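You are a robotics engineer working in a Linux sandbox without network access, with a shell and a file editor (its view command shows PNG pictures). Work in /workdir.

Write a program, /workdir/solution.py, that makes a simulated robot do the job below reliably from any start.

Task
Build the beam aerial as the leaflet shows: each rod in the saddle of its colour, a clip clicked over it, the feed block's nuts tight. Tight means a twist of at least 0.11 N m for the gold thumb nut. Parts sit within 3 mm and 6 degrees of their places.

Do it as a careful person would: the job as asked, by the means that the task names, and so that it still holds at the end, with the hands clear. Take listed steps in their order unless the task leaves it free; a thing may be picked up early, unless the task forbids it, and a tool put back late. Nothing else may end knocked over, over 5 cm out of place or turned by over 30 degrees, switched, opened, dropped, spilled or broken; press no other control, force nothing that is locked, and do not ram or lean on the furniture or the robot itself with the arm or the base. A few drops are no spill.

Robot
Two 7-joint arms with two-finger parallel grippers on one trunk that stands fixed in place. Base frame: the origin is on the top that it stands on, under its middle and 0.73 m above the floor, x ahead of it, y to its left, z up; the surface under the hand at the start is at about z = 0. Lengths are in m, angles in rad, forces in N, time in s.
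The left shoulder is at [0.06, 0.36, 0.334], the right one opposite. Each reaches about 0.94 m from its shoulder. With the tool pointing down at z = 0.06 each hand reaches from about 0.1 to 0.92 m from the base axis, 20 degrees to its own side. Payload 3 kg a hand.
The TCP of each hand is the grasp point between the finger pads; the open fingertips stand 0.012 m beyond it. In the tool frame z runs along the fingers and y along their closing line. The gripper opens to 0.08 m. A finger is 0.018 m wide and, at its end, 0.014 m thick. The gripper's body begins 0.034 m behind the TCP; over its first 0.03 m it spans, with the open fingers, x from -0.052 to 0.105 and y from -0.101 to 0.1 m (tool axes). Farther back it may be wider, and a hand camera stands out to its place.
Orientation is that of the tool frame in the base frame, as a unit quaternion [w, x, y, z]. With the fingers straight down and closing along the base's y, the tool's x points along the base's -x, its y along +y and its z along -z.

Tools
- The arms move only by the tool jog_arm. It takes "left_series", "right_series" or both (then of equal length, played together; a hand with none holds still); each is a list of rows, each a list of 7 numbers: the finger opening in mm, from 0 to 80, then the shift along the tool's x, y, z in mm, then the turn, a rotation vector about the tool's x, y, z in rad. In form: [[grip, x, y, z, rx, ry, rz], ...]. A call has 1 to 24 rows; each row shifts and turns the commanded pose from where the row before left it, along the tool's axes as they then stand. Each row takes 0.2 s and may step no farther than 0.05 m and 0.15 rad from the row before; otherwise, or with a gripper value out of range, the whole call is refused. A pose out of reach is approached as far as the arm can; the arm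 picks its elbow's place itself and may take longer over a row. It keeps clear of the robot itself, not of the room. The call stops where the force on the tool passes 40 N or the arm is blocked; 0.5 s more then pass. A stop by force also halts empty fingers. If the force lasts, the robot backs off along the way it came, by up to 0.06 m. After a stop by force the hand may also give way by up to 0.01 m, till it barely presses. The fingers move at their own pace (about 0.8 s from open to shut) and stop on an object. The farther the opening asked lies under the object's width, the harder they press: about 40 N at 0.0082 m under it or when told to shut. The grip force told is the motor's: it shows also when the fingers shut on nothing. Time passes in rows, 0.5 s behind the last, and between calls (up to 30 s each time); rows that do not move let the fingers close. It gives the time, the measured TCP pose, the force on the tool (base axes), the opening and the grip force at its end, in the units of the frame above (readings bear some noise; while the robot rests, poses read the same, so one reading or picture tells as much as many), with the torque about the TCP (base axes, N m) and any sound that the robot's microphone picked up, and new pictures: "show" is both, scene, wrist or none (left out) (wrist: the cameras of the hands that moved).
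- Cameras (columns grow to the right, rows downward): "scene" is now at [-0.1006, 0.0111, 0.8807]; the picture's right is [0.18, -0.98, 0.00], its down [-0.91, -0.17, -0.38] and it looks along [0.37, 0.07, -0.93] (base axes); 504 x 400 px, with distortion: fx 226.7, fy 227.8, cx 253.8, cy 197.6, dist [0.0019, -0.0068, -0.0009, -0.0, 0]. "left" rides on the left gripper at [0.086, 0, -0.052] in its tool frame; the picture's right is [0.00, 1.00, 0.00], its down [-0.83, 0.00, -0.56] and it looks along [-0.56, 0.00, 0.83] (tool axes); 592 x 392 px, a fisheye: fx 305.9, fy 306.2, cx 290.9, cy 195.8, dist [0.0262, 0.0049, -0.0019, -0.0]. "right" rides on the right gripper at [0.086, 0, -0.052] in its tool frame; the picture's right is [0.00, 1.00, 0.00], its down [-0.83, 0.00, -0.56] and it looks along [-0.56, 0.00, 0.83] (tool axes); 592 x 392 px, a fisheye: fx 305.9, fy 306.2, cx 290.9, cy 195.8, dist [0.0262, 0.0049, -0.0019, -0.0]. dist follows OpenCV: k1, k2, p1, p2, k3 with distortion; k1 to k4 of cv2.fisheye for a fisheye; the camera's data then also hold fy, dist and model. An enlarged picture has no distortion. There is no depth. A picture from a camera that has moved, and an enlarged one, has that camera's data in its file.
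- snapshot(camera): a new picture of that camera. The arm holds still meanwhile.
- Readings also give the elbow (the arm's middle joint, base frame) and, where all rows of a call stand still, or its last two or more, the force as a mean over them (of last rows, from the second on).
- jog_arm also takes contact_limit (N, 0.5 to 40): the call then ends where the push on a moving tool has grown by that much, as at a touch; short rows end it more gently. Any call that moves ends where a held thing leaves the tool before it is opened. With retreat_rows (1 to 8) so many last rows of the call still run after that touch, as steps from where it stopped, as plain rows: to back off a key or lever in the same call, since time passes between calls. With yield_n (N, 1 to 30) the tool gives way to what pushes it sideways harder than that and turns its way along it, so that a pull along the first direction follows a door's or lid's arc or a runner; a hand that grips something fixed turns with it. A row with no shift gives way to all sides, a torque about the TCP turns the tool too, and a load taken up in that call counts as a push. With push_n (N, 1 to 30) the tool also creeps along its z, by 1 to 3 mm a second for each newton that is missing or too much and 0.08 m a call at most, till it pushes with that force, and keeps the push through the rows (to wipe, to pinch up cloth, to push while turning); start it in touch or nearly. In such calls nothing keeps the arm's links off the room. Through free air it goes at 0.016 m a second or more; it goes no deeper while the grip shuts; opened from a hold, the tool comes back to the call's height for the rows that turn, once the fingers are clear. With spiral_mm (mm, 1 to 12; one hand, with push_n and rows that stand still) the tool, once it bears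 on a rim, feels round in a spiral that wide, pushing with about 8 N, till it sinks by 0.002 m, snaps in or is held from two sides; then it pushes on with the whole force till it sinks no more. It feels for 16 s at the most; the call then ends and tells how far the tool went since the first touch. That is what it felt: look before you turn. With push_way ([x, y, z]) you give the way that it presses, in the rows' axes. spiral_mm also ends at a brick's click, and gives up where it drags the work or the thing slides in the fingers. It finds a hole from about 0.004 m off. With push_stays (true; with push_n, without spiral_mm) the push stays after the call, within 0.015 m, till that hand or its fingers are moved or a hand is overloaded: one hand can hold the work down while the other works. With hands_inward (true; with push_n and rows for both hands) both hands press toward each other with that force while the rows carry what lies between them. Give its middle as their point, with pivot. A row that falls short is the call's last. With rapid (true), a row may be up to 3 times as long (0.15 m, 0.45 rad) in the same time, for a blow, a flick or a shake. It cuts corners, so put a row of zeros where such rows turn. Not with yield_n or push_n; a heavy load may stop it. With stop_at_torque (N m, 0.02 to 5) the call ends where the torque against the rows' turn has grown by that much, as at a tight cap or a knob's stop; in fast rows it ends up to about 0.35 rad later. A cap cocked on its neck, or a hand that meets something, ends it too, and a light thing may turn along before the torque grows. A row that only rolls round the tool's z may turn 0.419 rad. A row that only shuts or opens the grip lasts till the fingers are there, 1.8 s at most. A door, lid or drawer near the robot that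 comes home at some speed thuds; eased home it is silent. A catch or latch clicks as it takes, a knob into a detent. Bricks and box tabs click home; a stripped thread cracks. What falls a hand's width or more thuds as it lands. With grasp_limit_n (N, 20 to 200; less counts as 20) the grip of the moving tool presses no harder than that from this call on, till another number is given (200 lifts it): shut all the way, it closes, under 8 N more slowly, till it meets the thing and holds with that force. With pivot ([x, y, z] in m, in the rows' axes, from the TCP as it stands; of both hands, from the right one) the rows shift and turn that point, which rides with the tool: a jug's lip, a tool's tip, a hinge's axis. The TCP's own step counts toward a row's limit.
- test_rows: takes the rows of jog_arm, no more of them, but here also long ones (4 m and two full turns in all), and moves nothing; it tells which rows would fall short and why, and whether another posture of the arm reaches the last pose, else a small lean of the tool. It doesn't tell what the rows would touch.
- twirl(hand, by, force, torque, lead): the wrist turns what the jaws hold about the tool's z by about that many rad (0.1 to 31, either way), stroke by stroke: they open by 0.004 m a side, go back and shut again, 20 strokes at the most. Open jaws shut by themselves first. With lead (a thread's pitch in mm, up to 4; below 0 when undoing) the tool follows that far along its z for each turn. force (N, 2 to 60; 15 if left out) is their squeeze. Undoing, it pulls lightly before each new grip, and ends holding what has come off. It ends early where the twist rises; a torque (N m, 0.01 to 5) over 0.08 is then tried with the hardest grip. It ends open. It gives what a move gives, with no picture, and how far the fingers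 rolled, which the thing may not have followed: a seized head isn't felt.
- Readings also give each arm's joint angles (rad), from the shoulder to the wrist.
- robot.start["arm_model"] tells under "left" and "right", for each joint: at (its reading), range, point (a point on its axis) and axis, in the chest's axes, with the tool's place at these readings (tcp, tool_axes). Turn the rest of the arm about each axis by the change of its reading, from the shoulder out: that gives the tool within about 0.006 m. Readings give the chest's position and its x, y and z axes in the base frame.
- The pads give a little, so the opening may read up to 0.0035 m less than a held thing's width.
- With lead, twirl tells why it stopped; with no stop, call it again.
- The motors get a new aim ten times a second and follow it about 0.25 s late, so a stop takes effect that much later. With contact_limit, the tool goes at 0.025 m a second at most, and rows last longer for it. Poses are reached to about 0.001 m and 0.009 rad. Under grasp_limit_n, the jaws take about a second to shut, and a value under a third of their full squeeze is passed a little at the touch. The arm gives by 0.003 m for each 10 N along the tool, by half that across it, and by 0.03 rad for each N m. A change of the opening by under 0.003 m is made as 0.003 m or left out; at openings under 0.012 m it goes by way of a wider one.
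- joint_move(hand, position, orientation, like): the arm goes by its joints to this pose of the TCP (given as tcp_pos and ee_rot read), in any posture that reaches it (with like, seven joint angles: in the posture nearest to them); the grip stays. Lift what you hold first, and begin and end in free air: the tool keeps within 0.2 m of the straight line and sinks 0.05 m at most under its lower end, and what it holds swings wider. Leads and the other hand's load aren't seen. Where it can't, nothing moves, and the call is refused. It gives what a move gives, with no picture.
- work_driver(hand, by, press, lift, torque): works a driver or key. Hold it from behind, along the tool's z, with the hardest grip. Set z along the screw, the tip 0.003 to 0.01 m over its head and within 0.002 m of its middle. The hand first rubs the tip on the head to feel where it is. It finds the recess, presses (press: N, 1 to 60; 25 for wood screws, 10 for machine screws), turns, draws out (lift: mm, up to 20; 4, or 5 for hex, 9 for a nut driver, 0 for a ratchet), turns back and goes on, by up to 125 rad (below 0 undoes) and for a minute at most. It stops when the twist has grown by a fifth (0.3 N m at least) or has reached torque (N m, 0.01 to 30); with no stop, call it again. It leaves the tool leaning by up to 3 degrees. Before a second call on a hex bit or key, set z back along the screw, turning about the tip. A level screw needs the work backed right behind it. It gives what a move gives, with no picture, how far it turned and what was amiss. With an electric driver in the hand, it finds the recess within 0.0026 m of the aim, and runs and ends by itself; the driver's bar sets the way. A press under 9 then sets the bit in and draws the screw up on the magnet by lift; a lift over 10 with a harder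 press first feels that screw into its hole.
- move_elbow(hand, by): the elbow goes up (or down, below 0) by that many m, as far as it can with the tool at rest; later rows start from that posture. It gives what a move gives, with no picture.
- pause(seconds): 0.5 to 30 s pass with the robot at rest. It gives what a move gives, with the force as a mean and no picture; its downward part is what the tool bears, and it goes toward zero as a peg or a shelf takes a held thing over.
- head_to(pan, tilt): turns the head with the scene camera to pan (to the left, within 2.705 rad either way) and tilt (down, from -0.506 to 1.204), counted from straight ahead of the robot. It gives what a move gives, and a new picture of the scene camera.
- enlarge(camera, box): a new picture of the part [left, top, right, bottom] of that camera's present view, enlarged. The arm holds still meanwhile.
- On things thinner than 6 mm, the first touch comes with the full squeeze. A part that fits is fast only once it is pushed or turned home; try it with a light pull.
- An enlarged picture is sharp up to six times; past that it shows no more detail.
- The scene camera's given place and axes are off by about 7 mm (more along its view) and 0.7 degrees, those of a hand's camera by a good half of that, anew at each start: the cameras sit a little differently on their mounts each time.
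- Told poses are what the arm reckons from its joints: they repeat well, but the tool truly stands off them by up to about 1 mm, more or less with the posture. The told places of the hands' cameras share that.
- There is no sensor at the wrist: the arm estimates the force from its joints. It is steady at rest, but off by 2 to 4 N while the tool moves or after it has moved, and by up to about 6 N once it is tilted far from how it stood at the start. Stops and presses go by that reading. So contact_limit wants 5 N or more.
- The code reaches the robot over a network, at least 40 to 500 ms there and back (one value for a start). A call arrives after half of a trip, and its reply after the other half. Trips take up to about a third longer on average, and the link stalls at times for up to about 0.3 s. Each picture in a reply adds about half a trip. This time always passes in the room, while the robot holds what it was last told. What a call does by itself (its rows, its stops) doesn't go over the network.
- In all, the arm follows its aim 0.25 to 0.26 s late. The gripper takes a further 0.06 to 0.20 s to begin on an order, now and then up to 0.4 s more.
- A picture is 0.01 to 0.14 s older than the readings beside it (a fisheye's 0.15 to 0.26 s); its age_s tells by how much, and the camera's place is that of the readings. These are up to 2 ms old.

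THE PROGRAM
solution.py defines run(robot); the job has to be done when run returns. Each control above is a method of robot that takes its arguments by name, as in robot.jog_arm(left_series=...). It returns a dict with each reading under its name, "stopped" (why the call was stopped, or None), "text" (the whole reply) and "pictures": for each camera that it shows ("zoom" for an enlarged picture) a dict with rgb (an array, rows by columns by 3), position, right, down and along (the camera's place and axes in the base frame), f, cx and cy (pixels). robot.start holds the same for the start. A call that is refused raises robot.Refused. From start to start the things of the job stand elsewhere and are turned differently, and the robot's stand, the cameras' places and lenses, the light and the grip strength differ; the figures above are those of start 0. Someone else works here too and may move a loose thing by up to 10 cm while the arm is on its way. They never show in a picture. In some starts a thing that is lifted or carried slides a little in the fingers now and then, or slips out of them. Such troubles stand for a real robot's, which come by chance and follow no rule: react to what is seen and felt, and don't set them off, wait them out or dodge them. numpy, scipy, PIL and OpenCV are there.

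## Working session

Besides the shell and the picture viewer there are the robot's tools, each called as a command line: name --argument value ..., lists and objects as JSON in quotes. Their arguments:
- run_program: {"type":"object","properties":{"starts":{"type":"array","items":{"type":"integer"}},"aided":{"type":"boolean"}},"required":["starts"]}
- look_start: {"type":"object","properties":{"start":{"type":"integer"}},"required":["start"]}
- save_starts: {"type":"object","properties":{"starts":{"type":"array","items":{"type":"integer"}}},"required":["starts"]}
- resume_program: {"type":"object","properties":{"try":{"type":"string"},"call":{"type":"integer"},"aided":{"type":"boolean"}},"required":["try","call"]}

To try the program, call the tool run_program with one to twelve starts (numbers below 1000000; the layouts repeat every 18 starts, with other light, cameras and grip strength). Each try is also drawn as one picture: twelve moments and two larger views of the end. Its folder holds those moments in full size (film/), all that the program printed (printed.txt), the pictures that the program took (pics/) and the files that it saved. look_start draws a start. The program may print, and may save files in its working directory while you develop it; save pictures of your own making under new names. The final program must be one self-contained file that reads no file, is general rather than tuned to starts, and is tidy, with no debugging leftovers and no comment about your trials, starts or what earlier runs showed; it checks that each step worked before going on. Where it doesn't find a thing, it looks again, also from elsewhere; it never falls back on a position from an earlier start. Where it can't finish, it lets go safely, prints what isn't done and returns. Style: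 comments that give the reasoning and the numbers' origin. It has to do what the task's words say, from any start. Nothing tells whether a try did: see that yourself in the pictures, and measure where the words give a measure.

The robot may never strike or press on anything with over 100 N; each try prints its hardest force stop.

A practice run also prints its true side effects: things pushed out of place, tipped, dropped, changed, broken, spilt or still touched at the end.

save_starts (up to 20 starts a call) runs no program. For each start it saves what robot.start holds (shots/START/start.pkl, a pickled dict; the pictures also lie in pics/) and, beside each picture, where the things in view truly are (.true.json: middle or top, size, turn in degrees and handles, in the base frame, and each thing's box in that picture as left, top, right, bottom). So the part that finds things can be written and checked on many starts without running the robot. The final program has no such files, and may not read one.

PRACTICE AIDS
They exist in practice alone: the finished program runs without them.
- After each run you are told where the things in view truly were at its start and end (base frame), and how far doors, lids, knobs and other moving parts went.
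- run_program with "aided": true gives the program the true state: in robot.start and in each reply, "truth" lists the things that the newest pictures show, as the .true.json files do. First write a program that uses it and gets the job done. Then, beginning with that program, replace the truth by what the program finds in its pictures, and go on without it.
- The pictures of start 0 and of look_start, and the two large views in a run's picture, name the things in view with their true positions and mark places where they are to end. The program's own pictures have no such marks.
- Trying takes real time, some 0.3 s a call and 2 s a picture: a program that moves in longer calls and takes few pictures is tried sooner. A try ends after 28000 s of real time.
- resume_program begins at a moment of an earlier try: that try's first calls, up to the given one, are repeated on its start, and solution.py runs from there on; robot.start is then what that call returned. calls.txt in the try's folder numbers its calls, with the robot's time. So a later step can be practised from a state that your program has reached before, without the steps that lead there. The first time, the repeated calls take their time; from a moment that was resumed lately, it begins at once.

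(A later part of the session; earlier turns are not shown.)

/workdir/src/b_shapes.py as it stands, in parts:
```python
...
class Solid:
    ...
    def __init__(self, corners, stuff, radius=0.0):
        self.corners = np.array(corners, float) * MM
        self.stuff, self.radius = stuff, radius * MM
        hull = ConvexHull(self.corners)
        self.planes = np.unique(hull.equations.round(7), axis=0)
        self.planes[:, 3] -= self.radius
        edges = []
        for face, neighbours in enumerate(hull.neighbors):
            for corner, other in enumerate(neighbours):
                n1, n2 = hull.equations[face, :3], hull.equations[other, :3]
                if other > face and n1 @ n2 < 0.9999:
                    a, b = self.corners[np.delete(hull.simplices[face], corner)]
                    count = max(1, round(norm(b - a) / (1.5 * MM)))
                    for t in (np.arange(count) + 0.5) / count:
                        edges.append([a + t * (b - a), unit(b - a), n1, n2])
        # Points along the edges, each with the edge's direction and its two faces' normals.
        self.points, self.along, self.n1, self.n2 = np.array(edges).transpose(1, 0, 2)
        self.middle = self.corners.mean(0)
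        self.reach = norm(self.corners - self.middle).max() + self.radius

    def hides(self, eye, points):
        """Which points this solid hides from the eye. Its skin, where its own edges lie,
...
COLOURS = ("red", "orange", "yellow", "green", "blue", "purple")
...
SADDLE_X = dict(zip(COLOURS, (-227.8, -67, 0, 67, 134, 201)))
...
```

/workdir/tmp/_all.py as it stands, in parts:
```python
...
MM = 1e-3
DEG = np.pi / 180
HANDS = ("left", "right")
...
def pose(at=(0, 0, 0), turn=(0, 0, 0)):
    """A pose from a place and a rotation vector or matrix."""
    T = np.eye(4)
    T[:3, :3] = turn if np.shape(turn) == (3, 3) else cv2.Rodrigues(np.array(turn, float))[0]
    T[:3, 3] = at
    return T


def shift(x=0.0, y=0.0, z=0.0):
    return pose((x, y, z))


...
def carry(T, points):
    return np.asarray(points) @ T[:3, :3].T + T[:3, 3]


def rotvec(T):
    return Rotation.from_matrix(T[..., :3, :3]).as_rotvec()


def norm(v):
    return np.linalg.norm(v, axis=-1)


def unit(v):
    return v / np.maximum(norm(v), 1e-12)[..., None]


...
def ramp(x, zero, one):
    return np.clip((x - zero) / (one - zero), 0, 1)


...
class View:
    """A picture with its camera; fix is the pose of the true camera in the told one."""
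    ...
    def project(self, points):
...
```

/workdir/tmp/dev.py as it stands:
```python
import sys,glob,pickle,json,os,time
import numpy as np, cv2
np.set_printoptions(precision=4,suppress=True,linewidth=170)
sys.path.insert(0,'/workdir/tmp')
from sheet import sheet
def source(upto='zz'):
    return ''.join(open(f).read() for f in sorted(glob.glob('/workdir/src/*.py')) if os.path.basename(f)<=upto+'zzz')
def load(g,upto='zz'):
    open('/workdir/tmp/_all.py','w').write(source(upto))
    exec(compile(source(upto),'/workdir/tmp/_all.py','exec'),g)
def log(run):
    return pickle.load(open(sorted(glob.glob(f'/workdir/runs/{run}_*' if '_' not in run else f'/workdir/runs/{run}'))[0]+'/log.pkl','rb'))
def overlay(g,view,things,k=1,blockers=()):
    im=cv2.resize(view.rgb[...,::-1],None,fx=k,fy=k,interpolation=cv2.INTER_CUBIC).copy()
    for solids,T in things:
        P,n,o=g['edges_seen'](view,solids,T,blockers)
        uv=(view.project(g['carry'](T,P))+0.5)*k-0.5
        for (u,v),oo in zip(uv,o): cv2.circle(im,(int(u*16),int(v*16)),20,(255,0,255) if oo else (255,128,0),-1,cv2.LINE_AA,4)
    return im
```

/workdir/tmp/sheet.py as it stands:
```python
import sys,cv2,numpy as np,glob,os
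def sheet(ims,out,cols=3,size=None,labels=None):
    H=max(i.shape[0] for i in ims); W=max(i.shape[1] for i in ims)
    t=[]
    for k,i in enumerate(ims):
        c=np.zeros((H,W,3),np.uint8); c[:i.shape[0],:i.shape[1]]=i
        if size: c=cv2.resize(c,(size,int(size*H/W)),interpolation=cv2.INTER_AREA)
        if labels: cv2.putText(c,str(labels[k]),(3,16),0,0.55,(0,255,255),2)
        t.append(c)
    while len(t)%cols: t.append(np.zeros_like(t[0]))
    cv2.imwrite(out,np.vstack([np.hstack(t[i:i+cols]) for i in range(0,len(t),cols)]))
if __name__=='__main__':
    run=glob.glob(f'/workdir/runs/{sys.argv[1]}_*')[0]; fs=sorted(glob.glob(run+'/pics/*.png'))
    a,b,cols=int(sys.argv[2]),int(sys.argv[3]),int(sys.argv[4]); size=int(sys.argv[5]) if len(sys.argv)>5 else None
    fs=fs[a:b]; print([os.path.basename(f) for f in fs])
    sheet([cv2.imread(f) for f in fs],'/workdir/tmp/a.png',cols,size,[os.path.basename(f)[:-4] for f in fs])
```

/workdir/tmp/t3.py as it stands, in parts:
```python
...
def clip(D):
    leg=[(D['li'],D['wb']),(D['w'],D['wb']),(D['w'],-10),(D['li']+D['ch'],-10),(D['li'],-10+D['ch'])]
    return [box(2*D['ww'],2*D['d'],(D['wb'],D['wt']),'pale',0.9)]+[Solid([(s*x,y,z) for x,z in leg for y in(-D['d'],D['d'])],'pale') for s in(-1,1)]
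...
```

```bash
cd /workdir; git init -q . 2>/dev/null; mv src/e_chain.py src/g_chain.py; cat > src/e_match.py <<'E'

# ----------------------------------------------------------------------------------------
# Finding shapes by their colours.
# ----------------------------------------------------------------------------------------

TABLE_RGB = np.array([140.0, 105.0, 75.0])  # the bench top in plain light


def table_colour(rgb):
    """The bench's colour in this picture: the densest cluster of colours near its brown."""
    logs = np.log(rgb[::6, ::6].reshape(-1, 3) + 5.0)
    mix = np.array([[1, -1, 0], [0, -1, 1], [0.05, 0.1, 0.05]])  # lightness counts little
    middle = np.log(TABLE_RGB + 5)
    for width in (0.12, 0.09, 0.06, 0.05, 0.04):
        weights = np.exp(-0.5 * (norm((logs - middle) @ mix.T) / width) ** 2) + 1e-12
        middle = weights @ logs / weights.sum()
    return np.exp(middle) - 5


def stuffs(rgb, table):
    """For each stuff a map, 0 to 1, of where the picture shows it. Scaling the bench to its
    plain colour takes out the camera's cast and exposure; the bench then has a hue of 28
    degrees and a saturation of 0.46, or down to 0.25 in the sun."""
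    scaled = cv2.GaussianBlur(rgb.astype(np.float32), (0, 0), 0.6) * (TABLE_RGB / table)
    hue, saturation, value = cv2.split(cv2.cvtColor(scaled.astype(np.float32), cv2.COLOR_RGB2HSV))
    value /= TABLE_RGB[0]

    def tint(middle, width, least):
        off = np.abs((hue - middle + 180) % 360 - 180)
        return (ramp(off, width + 4, width - 4) * ramp(saturation, least - 0.07, least + 0.07)
                * ramp(value, 0.12, 0.25))

    maps = {"red": tint(356, 16, 0.45), "orange": tint(27, 13, 0.66), "yellow": tint(52, 12, 0.45),
            "green": tint(115, 40, 0.3), "blue": tint(213, 20, 0.4), "purple": tint(282, 28, 0.33),
            "pale": ramp(saturation, 0.29, 0.17) * ramp(value, 0.45, 0.7),
            "black": ramp(saturation, 0.38, 0.26) * ramp(value, 0.85, 0.6)}
    maps["gold"] = np.maximum(maps["yellow"], tint(33, 12, 0.68))
    maps["table"] = tint(28, 14, 0.2) * ramp(saturation, 0.68, 0.58)
    return maps


def covered(view, things, grown):
    """A map of the pixels that the things cover, each grown by that many metres."""
    mask = np.zeros(view.rgb.shape[:2], np.uint8)
    for solids, T in things:
        for solid in solids:
            # Small solids by their corners; long ones are bent by the lens, so piece by piece.
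            points = carry(T, solid.corners if solid.reach < 0.04 else solid.points[::5])
            points = points[unit(points - view.eye) @ view.camera[:3, 2] > 0.2]
            if len(points) < 3:
                continue
            along = points @ np.linalg.svd(points - points.mean(0), full_matrices=False)[2][0]
            for start in np.arange(along.min(), along.max(), 0.07):
                piece = points[(along >= start) & (along < start + 0.08)]
                if len(piece):
                    hull = cv2.convexHull(view.project(piece).clip(-2000, 3000).astype(np.int32))
                    rim = (grown + solid.radius) * view.f[0] / norm(piece[0] - view.eye)
                    cv2.fillConvexPoly(mask, hull, 1)
                    cv2.polylines(mask, [hull], True, 1, 1 + min(100, int(2 * rim)))
    return mask


class Survey:
    """A view's colour maps, less what known things hide, seen from above on level planes."""

    def __init__(self, view, table, blockers, grown=2 * MM):
        self.view, self.blockers = view, blockers
        seen = 1 - covered(view, blockers, grown).astype(np.float32)
        self.maps = {name: (seen * share).astype(np.float32)
                     for name, share in stuffs(view.rgb, table).items()}
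        self.maps["seen"] = seen

    def at(self, name, points):
        pixels = self.view.project(points).astype(np.float32)
        return cv2.remap(self.maps[name], pixels, None, cv2.INTER_LINEAR)

    def blobs(self, name, height, size):
        """Places on the plane at that height round which a fair share of a patch of that size
        shows the stuff."""
        eye, cell = self.view.eye, size / 8
        half = min(0.9, 1.6 * (eye[2] - height))
        steps = np.arange(-half, half, cell)
        grid = np.stack(np.meshgrid(eye[0] + steps, eye[1] + steps, [height]), -1)[:, :, 0]
        share = cv2.GaussianBlur(self.at(name, grid), (0, 0), 3)
        tops = (share > 0.15) & (share >= cv2.dilate(share, np.ones((11, 11), np.uint8)))
        # Broad flat tops are bigger things: the robot, the leaflet, the floor.
        tops &= cv2.blur(share, (33, 33)) < 0.5 * share
        return grid[tops][np.argsort(-share[tops])]

    def match(self, solids, poses, centre, slack, cell=MM):
        """Tries each pose, given about the centre, shifted level by up to slack. Gives for
        each its best shift and a score: 1 where each stuff fills its outline and ends there."""
        eye, rim = self.view.eye, 4
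        wide = max(norm(solid.middle) + solid.reach for solid in solids) * 1.3
        half, spare = int(wide / cell) + 2 * rim, int(slack / cell)
        steps = np.arange(-half - spare, half + spare + 1) * cell
        level = centre[2] + np.mean([T[2, 3] for T in poses])
        grid = np.stack(np.meshgrid(centre[0] + steps, centre[1] + steps, [level]), -1)[:, :, 0]
        names = sorted({solid.stuff for solid in solids} & set(self.maps))
        patches = {name: self.at(name, grid).ravel() for name in [*names, "seen"]}
        moves = np.array(list(itertools.product(range(-spare, spare + 1, 1 + spare // 8), repeat=2)))
        starts = (moves[:, 1] + spare) * len(steps) + moves[:, 0] + spare

        def share(name, mask):
            rows, columns = np.nonzero(mask)
            cells = (rows * len(steps) + columns)[::1 + len(rows) // 160] + starts[:, None]
            seen = patches["seen"][cells].sum(1)
            return patches[name][cells].sum(1) / (seen + 1), seen / max(1, cells.shape[1])

        found = []
        for T in poses:
            masks = {name: np.zeros((2 * half + 1,) * 2, np.uint8) for name in names}
            for solid in solids:
                if solid.stuff in masks:
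                    rays = carry(T, solid.hull) + centre - eye
                    flat = eye + rays * ((level - eye[2]) / rays[:, 2:]) - centre
                    outline = cv2.convexHull(((flat[:, :2] / cell + half) * 8).astype(np.int32))
                    cv2.fillConvexPoly(masks[solid.stuff], outline, 1, shift=3)
            score = 0
            for name, mask in masks.items():
                ring = cv2.dilate(mask, np.ones((2 * rim + 1,) * 2, np.uint8)) - mask
                (inside, seen), (outside, _) = share(name, mask), share(name, ring)
                # What is mostly hidden can't vouch for much.
                score += (inside - outside) * ramp(seen, 0.1, 0.6) / len(masks)
            best = score.argmax()
            found.append((float(score[best]), pose(centre + [*moves[best] * cell, 0]) @ T))
        return sorted(found, key=lambda pair: -pair[0])


def find_boom(survey):
    """The boom's pose and a score, from the row of its six coloured saddles."""
    spots = np.array([[x * MM, 0, 0.05] for x in SADDLE_X.values()])
    best = 0.0, None
    for colour in ("green", "blue", "purple", "red"):
        for blob in survey.blobs(colour, 0.05, 0.03)[:6]:
            poses = np.array([pose(blob * [1, 1, 0], (0, 0, yaw)) @ shift(-SADDLE_X[colour] * MM)
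                              for yaw in np.arange(0, 360, 1.5) * DEG])
            patch = np.array(list(itertools.product((-8, 0, 8), (-8, 0, 8), (0,)))) * MM
            score = np.mean([survey.at(name, np.einsum("nij,pj->npi", poses[:, :3, :3], spot + patch)
                                       + poses[:, None, :3, 3]).mean(1)
                             for name, spot in zip(COLOURS, spots)], 0)
            if score.max() > best[0]:
                best = score.max(), poses[score.argmax()]
    return best
E
python3 - <<'E'
s=open('/workdir/src/b_shapes.py').read()
s=s.replace('''        self.reach = norm(self.corners - self.middle).max() + self.radius
''','''        self.reach = norm(self.corners - self.middle).max() + self.radius
        self.hull = self.corners + 0.9 * self.radius * np.sign(self.corners - self.middle)
''')
open('/workdir/src/b_shapes.py','w').write(s)
E
cat > tmp/t7.py <<'E'
from dev import *; load(globals())
S=list(range(18))+[25,31,42,60,77,94,111,128,145,162,179,196]
ims=[]
for s in S:
    st=pickle.load(open(f'shots/{s}/start.pkl','rb')); v=View(st['pictures']['scene'])
    t=time.time(); tc=table_colour(v.rgb); sv=Survey(v,tc,[]); q,B=find_boom(sv)
    print(s,tc.round(),round(q,2),B[:2,3].round(3),round(rotvec(B)[2]/DEG,1),round(time.time()-t,2),[table_colour(st['pictures'][h]['rgb']).round() for h in HANDS])
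E
python3 tmp/t7.py
```

```text
0 [112.  84.  58.] 0.99 [0.387 0.001] -90.0 0.17 [array([153., 113.,  78.]), array([124.,  95.,  66.])]
1 [96. 77. 57.] 0.98 [ 0.318 -0.006] -90.0 0.15 [array([90., 68., 49.]), array([84., 69., 54.])]
2 [109.  85.  57.] 1.0 [ 0.384 -0.098] -90.0 0.16 [array([100.,  81.,  54.]), array([96., 75., 50.])]
3 [100.  79.  58.] 0.99 [ 0.379 -0.184] -90.0 0.16 [array([104.,  80.,  59.]), array([91., 71., 53.])]
4 [90. 71. 53.] 1.0 [0.387 0.006] -90.0 0.15 [array([100.,  77.,  58.]), array([94., 75., 57.])]
5 [94. 75. 58.] 0.99 [ 0.389 -0.099] -91.5 0.15 [array([102.,  80.,  61.]), array([109.,  85.,  65.])]
6 [101.  75.  53.] 1.0 [ 0.338 -0.038] -90.0 0.16 [array([97., 71., 49.]), array([81., 60., 42.])]
7 [110.  90.  67.] 0.97 [ 0.395 -0.14 ] -43.5 0.13 [array([98., 83., 63.]), array([116.,  91.,  67.])]
8 [111.  88.  63.] 1.0 [ 0.388 -0.14 ] -91.5 0.15 [array([126.,  98.,  68.]), array([112.,  91.,  65.])]
9 [95. 73. 51.] 1.0 [0.367 0.002] -90.0 0.16 [array([95., 72., 51.]), array([97., 71., 50.])]
10 [99. 70. 49.] 1.0 [ 0.367 -0.04 ] -90.0 0.17 [array([88., 63., 44.]), array([100.,  74.,  53.])]
11 [104.  82.  59.] 0.99 [ 0.389 -0.193] -91.5 0.16 [array([109.,  84.,  59.]), array([94., 72., 50.])]
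12 [83. 67. 49.] 0.99 [ 0.348 -0.032] -91.5 0.15 [array([62., 51., 36.]), array([95., 73., 54.])]
13 [96. 79. 64.] 0.95 [0.349 0.108] -133.5 0.14 [array([98., 74., 56.]), array([99., 80., 65.])]
14 [105.  81.  56.] 1.0 [ 0.385 -0.078] -90.0 0.16 [array([104.,  82.,  57.]), array([122.,  95.,  66.])]
15 [90. 71. 54.] 0.98 [ 0.385 -0.202] -88.5 0.16 [array([101.,  79.,  58.]), array([107.,  85.,  64.])]
16 [102.  81.  62.] 0.99 [ 0.328 -0.083] -88.5 0.16 [array([90., 75., 58.]), array([88., 75., 59.])]
17 [99. 81. 62.] 1.0 [ 0.379 -0.082] -90.0 0.17 [array([93., 78., 61.]), array([103.,  84.,  66.])]
25 [104.  87.  66.] 0.9 [ 0.402 -0.156] -43.5 0.15 [array([111.,  95.,  73.]), array([117.,  96.,  74.])]
31 [107.  83.  60.] 0.97 [0.349 0.102] -135.0 0.14 [array([119.,  90.,  63.]), array([111.,  84.,  60.])]
42 [97. 77. 58.] 1.0 [ 0.333 -0.041] -90.0 0.16 [array([95., 76., 57.]), array([82., 68., 52.])]
60 [101.  80.  59.] 0.96 [ 0.315 -0.041] -90.0 0.15 [array([97., 79., 58.]), array([97., 77., 58.])]
77 [92. 75. 58.] 0.98 [ 0.366 -0.081] -90.0 0.14 [array([117.,  93.,  71.]), array([107.,  82.,  63.])]
94 [112.  83.  58.] 0.96 [0.371 0.008] -91.5 0.14 [array([122.,  93.,  67.]), array([129.,  98.,  71.])]
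111 [103.  87.  74.] 0.98 [ 0.379 -0.195] -91.5 0.15 [array([95., 80., 68.]), array([95., 79., 65.])]
128 [123.  95.  68.] 1.0 [ 0.385 -0.104] -90.0 0.17 [array([110.,  87.,  63.]), array([122.,  97.,  71.])]
145 [89. 76. 64.] 0.98 [0.332 0.019] -90.0 0.15 [array([85., 68., 57.]), array([91., 74., 61.])]
162 [94. 69. 48.] 1.0 [0.392 0.015] -91.5 0.17 [array([116.,  84.,  59.]), array([103.,  77.,  55.])]
179 [104.  83.  59.] 0.99 [ 0.386 -0.096] -90.0 0.17 [array([122.,  96.,  69.]), array([114.,  90.,  64.])]
196 [79. 70. 59.] 0.98 [ 0.332 -0.1  ] -90.0 0.18 [array([88., 77., 62.]), array([82., 70., 56.])]
```

```bash
cd /workdir && ls -la . src tmp && wc -l src/*.py && cat src/a_head.py src/b_shapes.py
```

```text
.:
total 60
drwxr-xr-x  9 agent agent  4096 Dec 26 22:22 .
drwxr-xr-x 22 root  root   4096 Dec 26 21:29 ..
drwx------  3 agent agent  4096 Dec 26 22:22 .config
drwxr-xr-x  2 agent agent  4096 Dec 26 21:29 pics
drwxr-xr-x 15 agent agent  4096 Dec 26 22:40 runs
drwxr-xr-x 32 agent agent  4096 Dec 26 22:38 shots
-rw-r--r--  1 agent agent 23344 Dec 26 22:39 solution.py
drwxr-xr-x  2 agent agent  4096 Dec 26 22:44 src
drwxr-xr-x  3 agent agent  4096 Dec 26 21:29 start0
drwxr-xr-x  2 agent agent  4096 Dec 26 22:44 tmp

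src:
total 48
drwxr-xr-x 2 agent agent 4096 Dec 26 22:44 .
drwxr-xr-x 9 agent agent 4096 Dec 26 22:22 ..
-rw-r--r-- 1 agent agent 1430 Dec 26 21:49 a_head.py
-rw-r--r-- 1 agent agent 6443 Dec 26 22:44 b_shapes.py
-rw-r--r-- 1 agent agent 4708 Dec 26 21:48 c_view.py
-rw-r--r-- 1 agent agent 6760 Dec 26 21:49 d_fit.py
-rw-r--r-- 1 agent agent 7870 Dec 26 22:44 e_match.py
-rw-r--r-- 1 agent agent 2369 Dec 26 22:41 g_chain.py

tmp:
total 13828
drwxr-xr-x 2 agent agent    4096 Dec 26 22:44 .
drwxr-xr-x 9 agent agent    4096 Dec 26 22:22 ..
-rw-r--r-- 1 agent agent   29580 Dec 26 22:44 _all.py
-rw-r--r-- 1 agent agent 4173074 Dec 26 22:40 a.png
-rw-r--r-- 1 agent agent 2187529 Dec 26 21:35 b.png
-rw-r--r-- 1 agent agent    3934 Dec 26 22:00 ba.py
-rw-r--r-- 1 agent agent    3146 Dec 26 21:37 base.py
-rw-r--r-- 1 agent agent    1534 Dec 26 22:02 cal0.pkl
-rw-r--r-- 1 agent agent     781 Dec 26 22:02 cal1.pkl
-rw-r--r-- 1 agent agent    1027 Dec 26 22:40 dev.py
-rw-r--r-- 1 agent agent    2648 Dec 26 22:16 e1.py
-rw-r--r-- 1 agent agent    5580 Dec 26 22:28 e2.py
-rw-r--r-- 1 agent agent     660 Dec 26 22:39 e3.py
-rw-r--r-- 1 agent agent 2604156 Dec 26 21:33 m0.png
-rw-r--r-- 1 agent agent 2559320 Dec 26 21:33 m1.png
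-rw-r--r-- 1 agent agent 2466672 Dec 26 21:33 m2.png
-rw-r--r-- 1 agent agent     839 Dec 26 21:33 mont.py
-rw-r--r-- 1 agent agent    3434 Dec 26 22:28 proto.py
-rw-r--r-- 1 agent agent     981 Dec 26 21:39 sheet.py
-rw-r--r-- 1 agent agent    1419 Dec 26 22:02 t1.py
-rw-r--r-- 1 agent agent     496 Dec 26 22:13 t2.py
-rw-r--r-- 1 agent agent    1554 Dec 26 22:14 t3.py
-rw-r--r-- 1 agent agent    1268 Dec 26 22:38 t4.py
-rw-r--r-- 1 agent agent     715 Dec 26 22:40 t5.py
-rw-r--r-- 1 agent agent    1027 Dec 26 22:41 t6.py
-rw-r--r-- 1 agent agent     449 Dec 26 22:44 t7.py
-rw-r--r-- 1 agent agent    9926 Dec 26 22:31 top.txt
-rw-r--r-- 1 agent agent    1331 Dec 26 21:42 tri.py
-rw-r--r-- 1 agent agent   22837 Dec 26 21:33 truth.txt
   62 src/a_head.py
  139 src/b_shapes.py
   96 src/c_view.py
  119 src/d_fit.py
  144 src/e_match.py
   49 src/g_chain.py
  609 total
import itertools

import cv2
import numpy as np
from scipy.optimize import least_squares
from scipy.spatial import ConvexHull
from scipy.spatial.transform import Rotation

MM = 1e-3
DEG = np.pi / 180
HANDS = ("left", "right")
UP = np.array([0.0, 0.0, 1.0])


# ----------------------------------------------------------------------------------------
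# Poses are 4 x 4 matrices in the base frame.
# ----------------------------------------------------------------------------------------

def pose(at=(0, 0, 0), turn=(0, 0, 0)):
    """A pose from a place and a rotation vector or matrix."""
    T = np.eye(4)
    T[:3, :3] = turn if np.shape(turn) == (3, 3) else cv2.Rodrigues(np.array(turn, float))[0]
    T[:3, 3] = at
    return T


def shift(x=0.0, y=0.0, z=0.0):
    return pose((x, y, z))


def turn(x=0.0, y=0.0, z=0.0):
    return pose(turn=(x, y, z))


def inverse(T):
    return pose(-T[:3, :3].T @ T[:3, 3], T[:3, :3].T)


def carry(T, points):
    return np.asarray(points) @ T[:3, :3].T + T[:3, 3]


def rotvec(T):
    return Rotation.from_matrix(T[..., :3, :3]).as_rotvec()


def norm(v):
    return np.linalg.norm(v, axis=-1)


def unit(v):
    return v / np.maximum(norm(v), 1e-12)[..., None]


def apart(A, B):
    """The distance and the angle between two poses."""
    return norm(A[:3, 3] - B[:3, 3]), norm(rotvec(inverse(A) @ B))


def ramp(x, zero, one):
    return np.clip((x - zero) / (one - zero), 0, 1)


# ----------------------------------------------------------------------------------------
# Shapes: unions of convex solids. Sizes are in mm, measured in enlarged pictures.
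# ----------------------------------------------------------------------------------------

class Solid:
    """The convex hull of some corners (mm), grown by the radius of its rounded edges."""

    def __init__(self, corners, stuff, radius=0.0):
        self.corners = np.array(corners, float) * MM
        self.stuff, self.radius = stuff, radius * MM
        hull = ConvexHull(self.corners)
        self.planes = np.unique(hull.equations.round(7), axis=0)
        self.planes[:, 3] -= self.radius
        edges = []
        for face, neighbours in enumerate(hull.neighbors):
            for corner, other in enumerate(neighbours):
                n1, n2 = hull.equations[face, :3], hull.equations[other, :3]
                if other > face and n1 @ n2 < 0.9999:
                    a, b = self.corners[np.delete(hull.simplices[face], corner)]
                    count = max(1, round(norm(b - a) / (1.5 * MM)))
                    for t in (np.arange(count) + 0.5) / count:
                        edges.append([a + t * (b - a), unit(b - a), n1, n2])
        # Points along the edges, each with the edge's direction and its two faces' normals.
        self.points, self.along, self.n1, self.n2 = np.array(edges).transpose(1, 0, 2)
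        self.middle = self.corners.mean(0)
        self.reach = norm(self.corners - self.middle).max() + self.radius
        self.hull = self.corners + 0.9 * self.radius * np.sign(self.corners - self.middle)

    def hides(self, eye, points):
        """Which points this solid hides from the eye. Its skin, where its own edges lie,
        doesn't count."""
        offsets = self.planes[:, 3] + 0.1 * MM + 0.45 * self.radius
        at_eye, at_point = self.planes[:, :3] @ eye + offsets, points @ self.planes[:, :3].T + offsets
        with np.errstate(divide="ignore", invalid="ignore"):
            t = at_eye / (at_eye - at_point)
        enter = np.where((at_eye > 0) & (at_point <= 0), t, 0).max(1)
        leave = np.where((at_eye <= 0) & (at_point > 0), t, 1).min(1)
        return (enter < leave) & ~((at_eye > 0) & (at_point > 0)).any(1)

    def gap(self, points):
        """The points' distance from the solid: exact beside a face, a little less at a corner."""
        return (points @ self.planes[:, :3].T + self.planes[:, 3]).max(-1)


def box(x, y, z, stuff, radius=0.0):
    """Each span is (from, to), or a width about zero."""
    spans = [sorted(s) if np.ndim(s) else (-s / 2, s / 2) for s in (x, y, z)]
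    return Solid(list(itertools.product(*[(a + radius, b - radius) for a, b in spans])),
                 stuff, radius)


def lathe(rings, stuff, axis=2, at=(0, 0, 0), sides=20):
    """A round solid through rings of (place along the axis, diameter)."""
    angles = np.arange(sides) * 2 * np.pi / sides
    corners = [np.roll([d / 2 * np.cos(a), d / 2 * np.sin(a), h], axis - 2) + at
               for h, d in rings for a in angles]
    return Solid(corners, stuff)


def cylinder(span, diameter, stuff, **more):
    return lathe([(span[0], diameter), (span[1], diameter)], stuff, **more)


COLOURS = ("red", "orange", "yellow", "green", "blue", "purple")
ROD_LENGTH = dict(zip(COLOURS, (174, 153, 150, 147, 144, 140)))

# Each part has its origin in its middle and, once it is built in, x along the boom and z up.


def rod_shape(colour):
    end = ROD_LENGTH[colour] / 2
    solids = [box(14, 22, 14, colour, 1.0)]
    for s in (-1, 1):
        solids += [cylinder((s * 11, s * (end - 14)), 6, "pale", axis=1, sides=12),
                   cylinder((s * (end - 14), s * end), 7, colour, axis=1, sides=12)]
    return solids


def block_shape():
    outline = [(sx * (29 + 4 * np.cos(a)), sy * (9 + 4 * np.sin(a)), z) for sx in (-1, 1)
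               for sy in (-1, 1) for a in np.linspace(0, np.pi / 2, 5) for z in (-6, 6)]
    return [Solid(outline, "black", 1.0)] + [
        solid for s in (-1, 1) for solid in (
            cylinder((s * 14, s * 82), 6, "orange", axis=1, sides=12),
            cylinder((-7.05, 7.05), 5.6, "hole", at=(s * 22, 0, 0), sides=12))]


def nut_shape():
    return [cylinder((-3.5, 6.5), 17.5, "gold"), cylinder((-6.5, -3.5), 11, "gold"),
            cylinder((-6.55, 6.55), 5.4, "hole", sides=12)]


def clip_shape():
    leg = [(10.45, 6.1), (13.6, 6.1), (13.6, -10.3), (11.5, -10.3), (10.45, -9.3)]
    return [box(27.1, 15.9, (6.1, 10.35), "pale", 0.9)] + [
        Solid([(s * x, y, z) for x, z in leg for y in (-7.95, 7.95)], "pale") for s in (-1, 1)]


SHAPES = {colour: rod_shape(colour) for colour in COLOURS}
SHAPES.update(block=block_shape(), nut=nut_shape(), clip=clip_shape())

# The boom's origin is on the table under the yellow saddle; x runs towards purple.
SADDLE_X = dict(zip(COLOURS, (-227.8, -67, 0, 67, 134, 201)))
SEAT_X = -147.4
STUD_X = (SEAT_X - 22, SEAT_X + 22)
STAND_X = (-196, 167.5)
DECK = 52  # height of the saddles' floors and of the feed block's seat
WALL = 58  # height of the saddles' walls and guide posts
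STUD_TOP = 77.5


def saddle_shape(colour):
    x = SADDLE_X[colour]
    solids = [box((x - 16, x + 16), 29, (38, DECK), colour, 1.5)]
    for s in (-1, 1):
        solids += [box((x + s * 8.7, x + s * 10), 28.2, (DECK, WALL), colour),
                   box((x - 7.4, x + 7.4), (s * 12.7, s * 14.1), (DECK, WALL), colour)]
        solids += [box((x + s * 10, x + s * 15), (t * 10, t * 13.1), (DECK, WALL), colour)
                   for t in (-1, 1)]
    return solids


def boom_shape():
    solids = [box((-254, 228), 20.2, (30, 50), "pale", 0.8),
              box((-257.5, -254), 21.6, (29.2, 50.8), "black", 0.8),
              box((228, 231.5), 21.6, (29.2, 50.8), "black", 0.8),
              box((SEAT_X - 35, SEAT_X + 35), 30, (38, DECK), "black", 1.5),
              cylinder((15, 24), 6, "gold", axis=1, at=(SEAT_X, 0, 45), sides=12)]
    solids += [lathe([(DECK, 4.8), (STUD_TOP - 3, 4.8), (STUD_TOP, 1.4)], "gold", at=(x, 0, 0),
                     sides=12) for x in STUD_X]
    for x, s in itertools.product(STAND_X, (-1, 1)):
        solids += [box((x - 10, x + 10), (s * 10, s * 16), (0, 47), "black", 1.0),
                   box((x - 7.5, x + 7.5), (s * 16, s * 32), (0, 4), "black", 1.0)]
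    return solids + [solid for colour in COLOURS for solid in saddle_shape(colour)]


SHAPES["boom"] = boom_shape()
```

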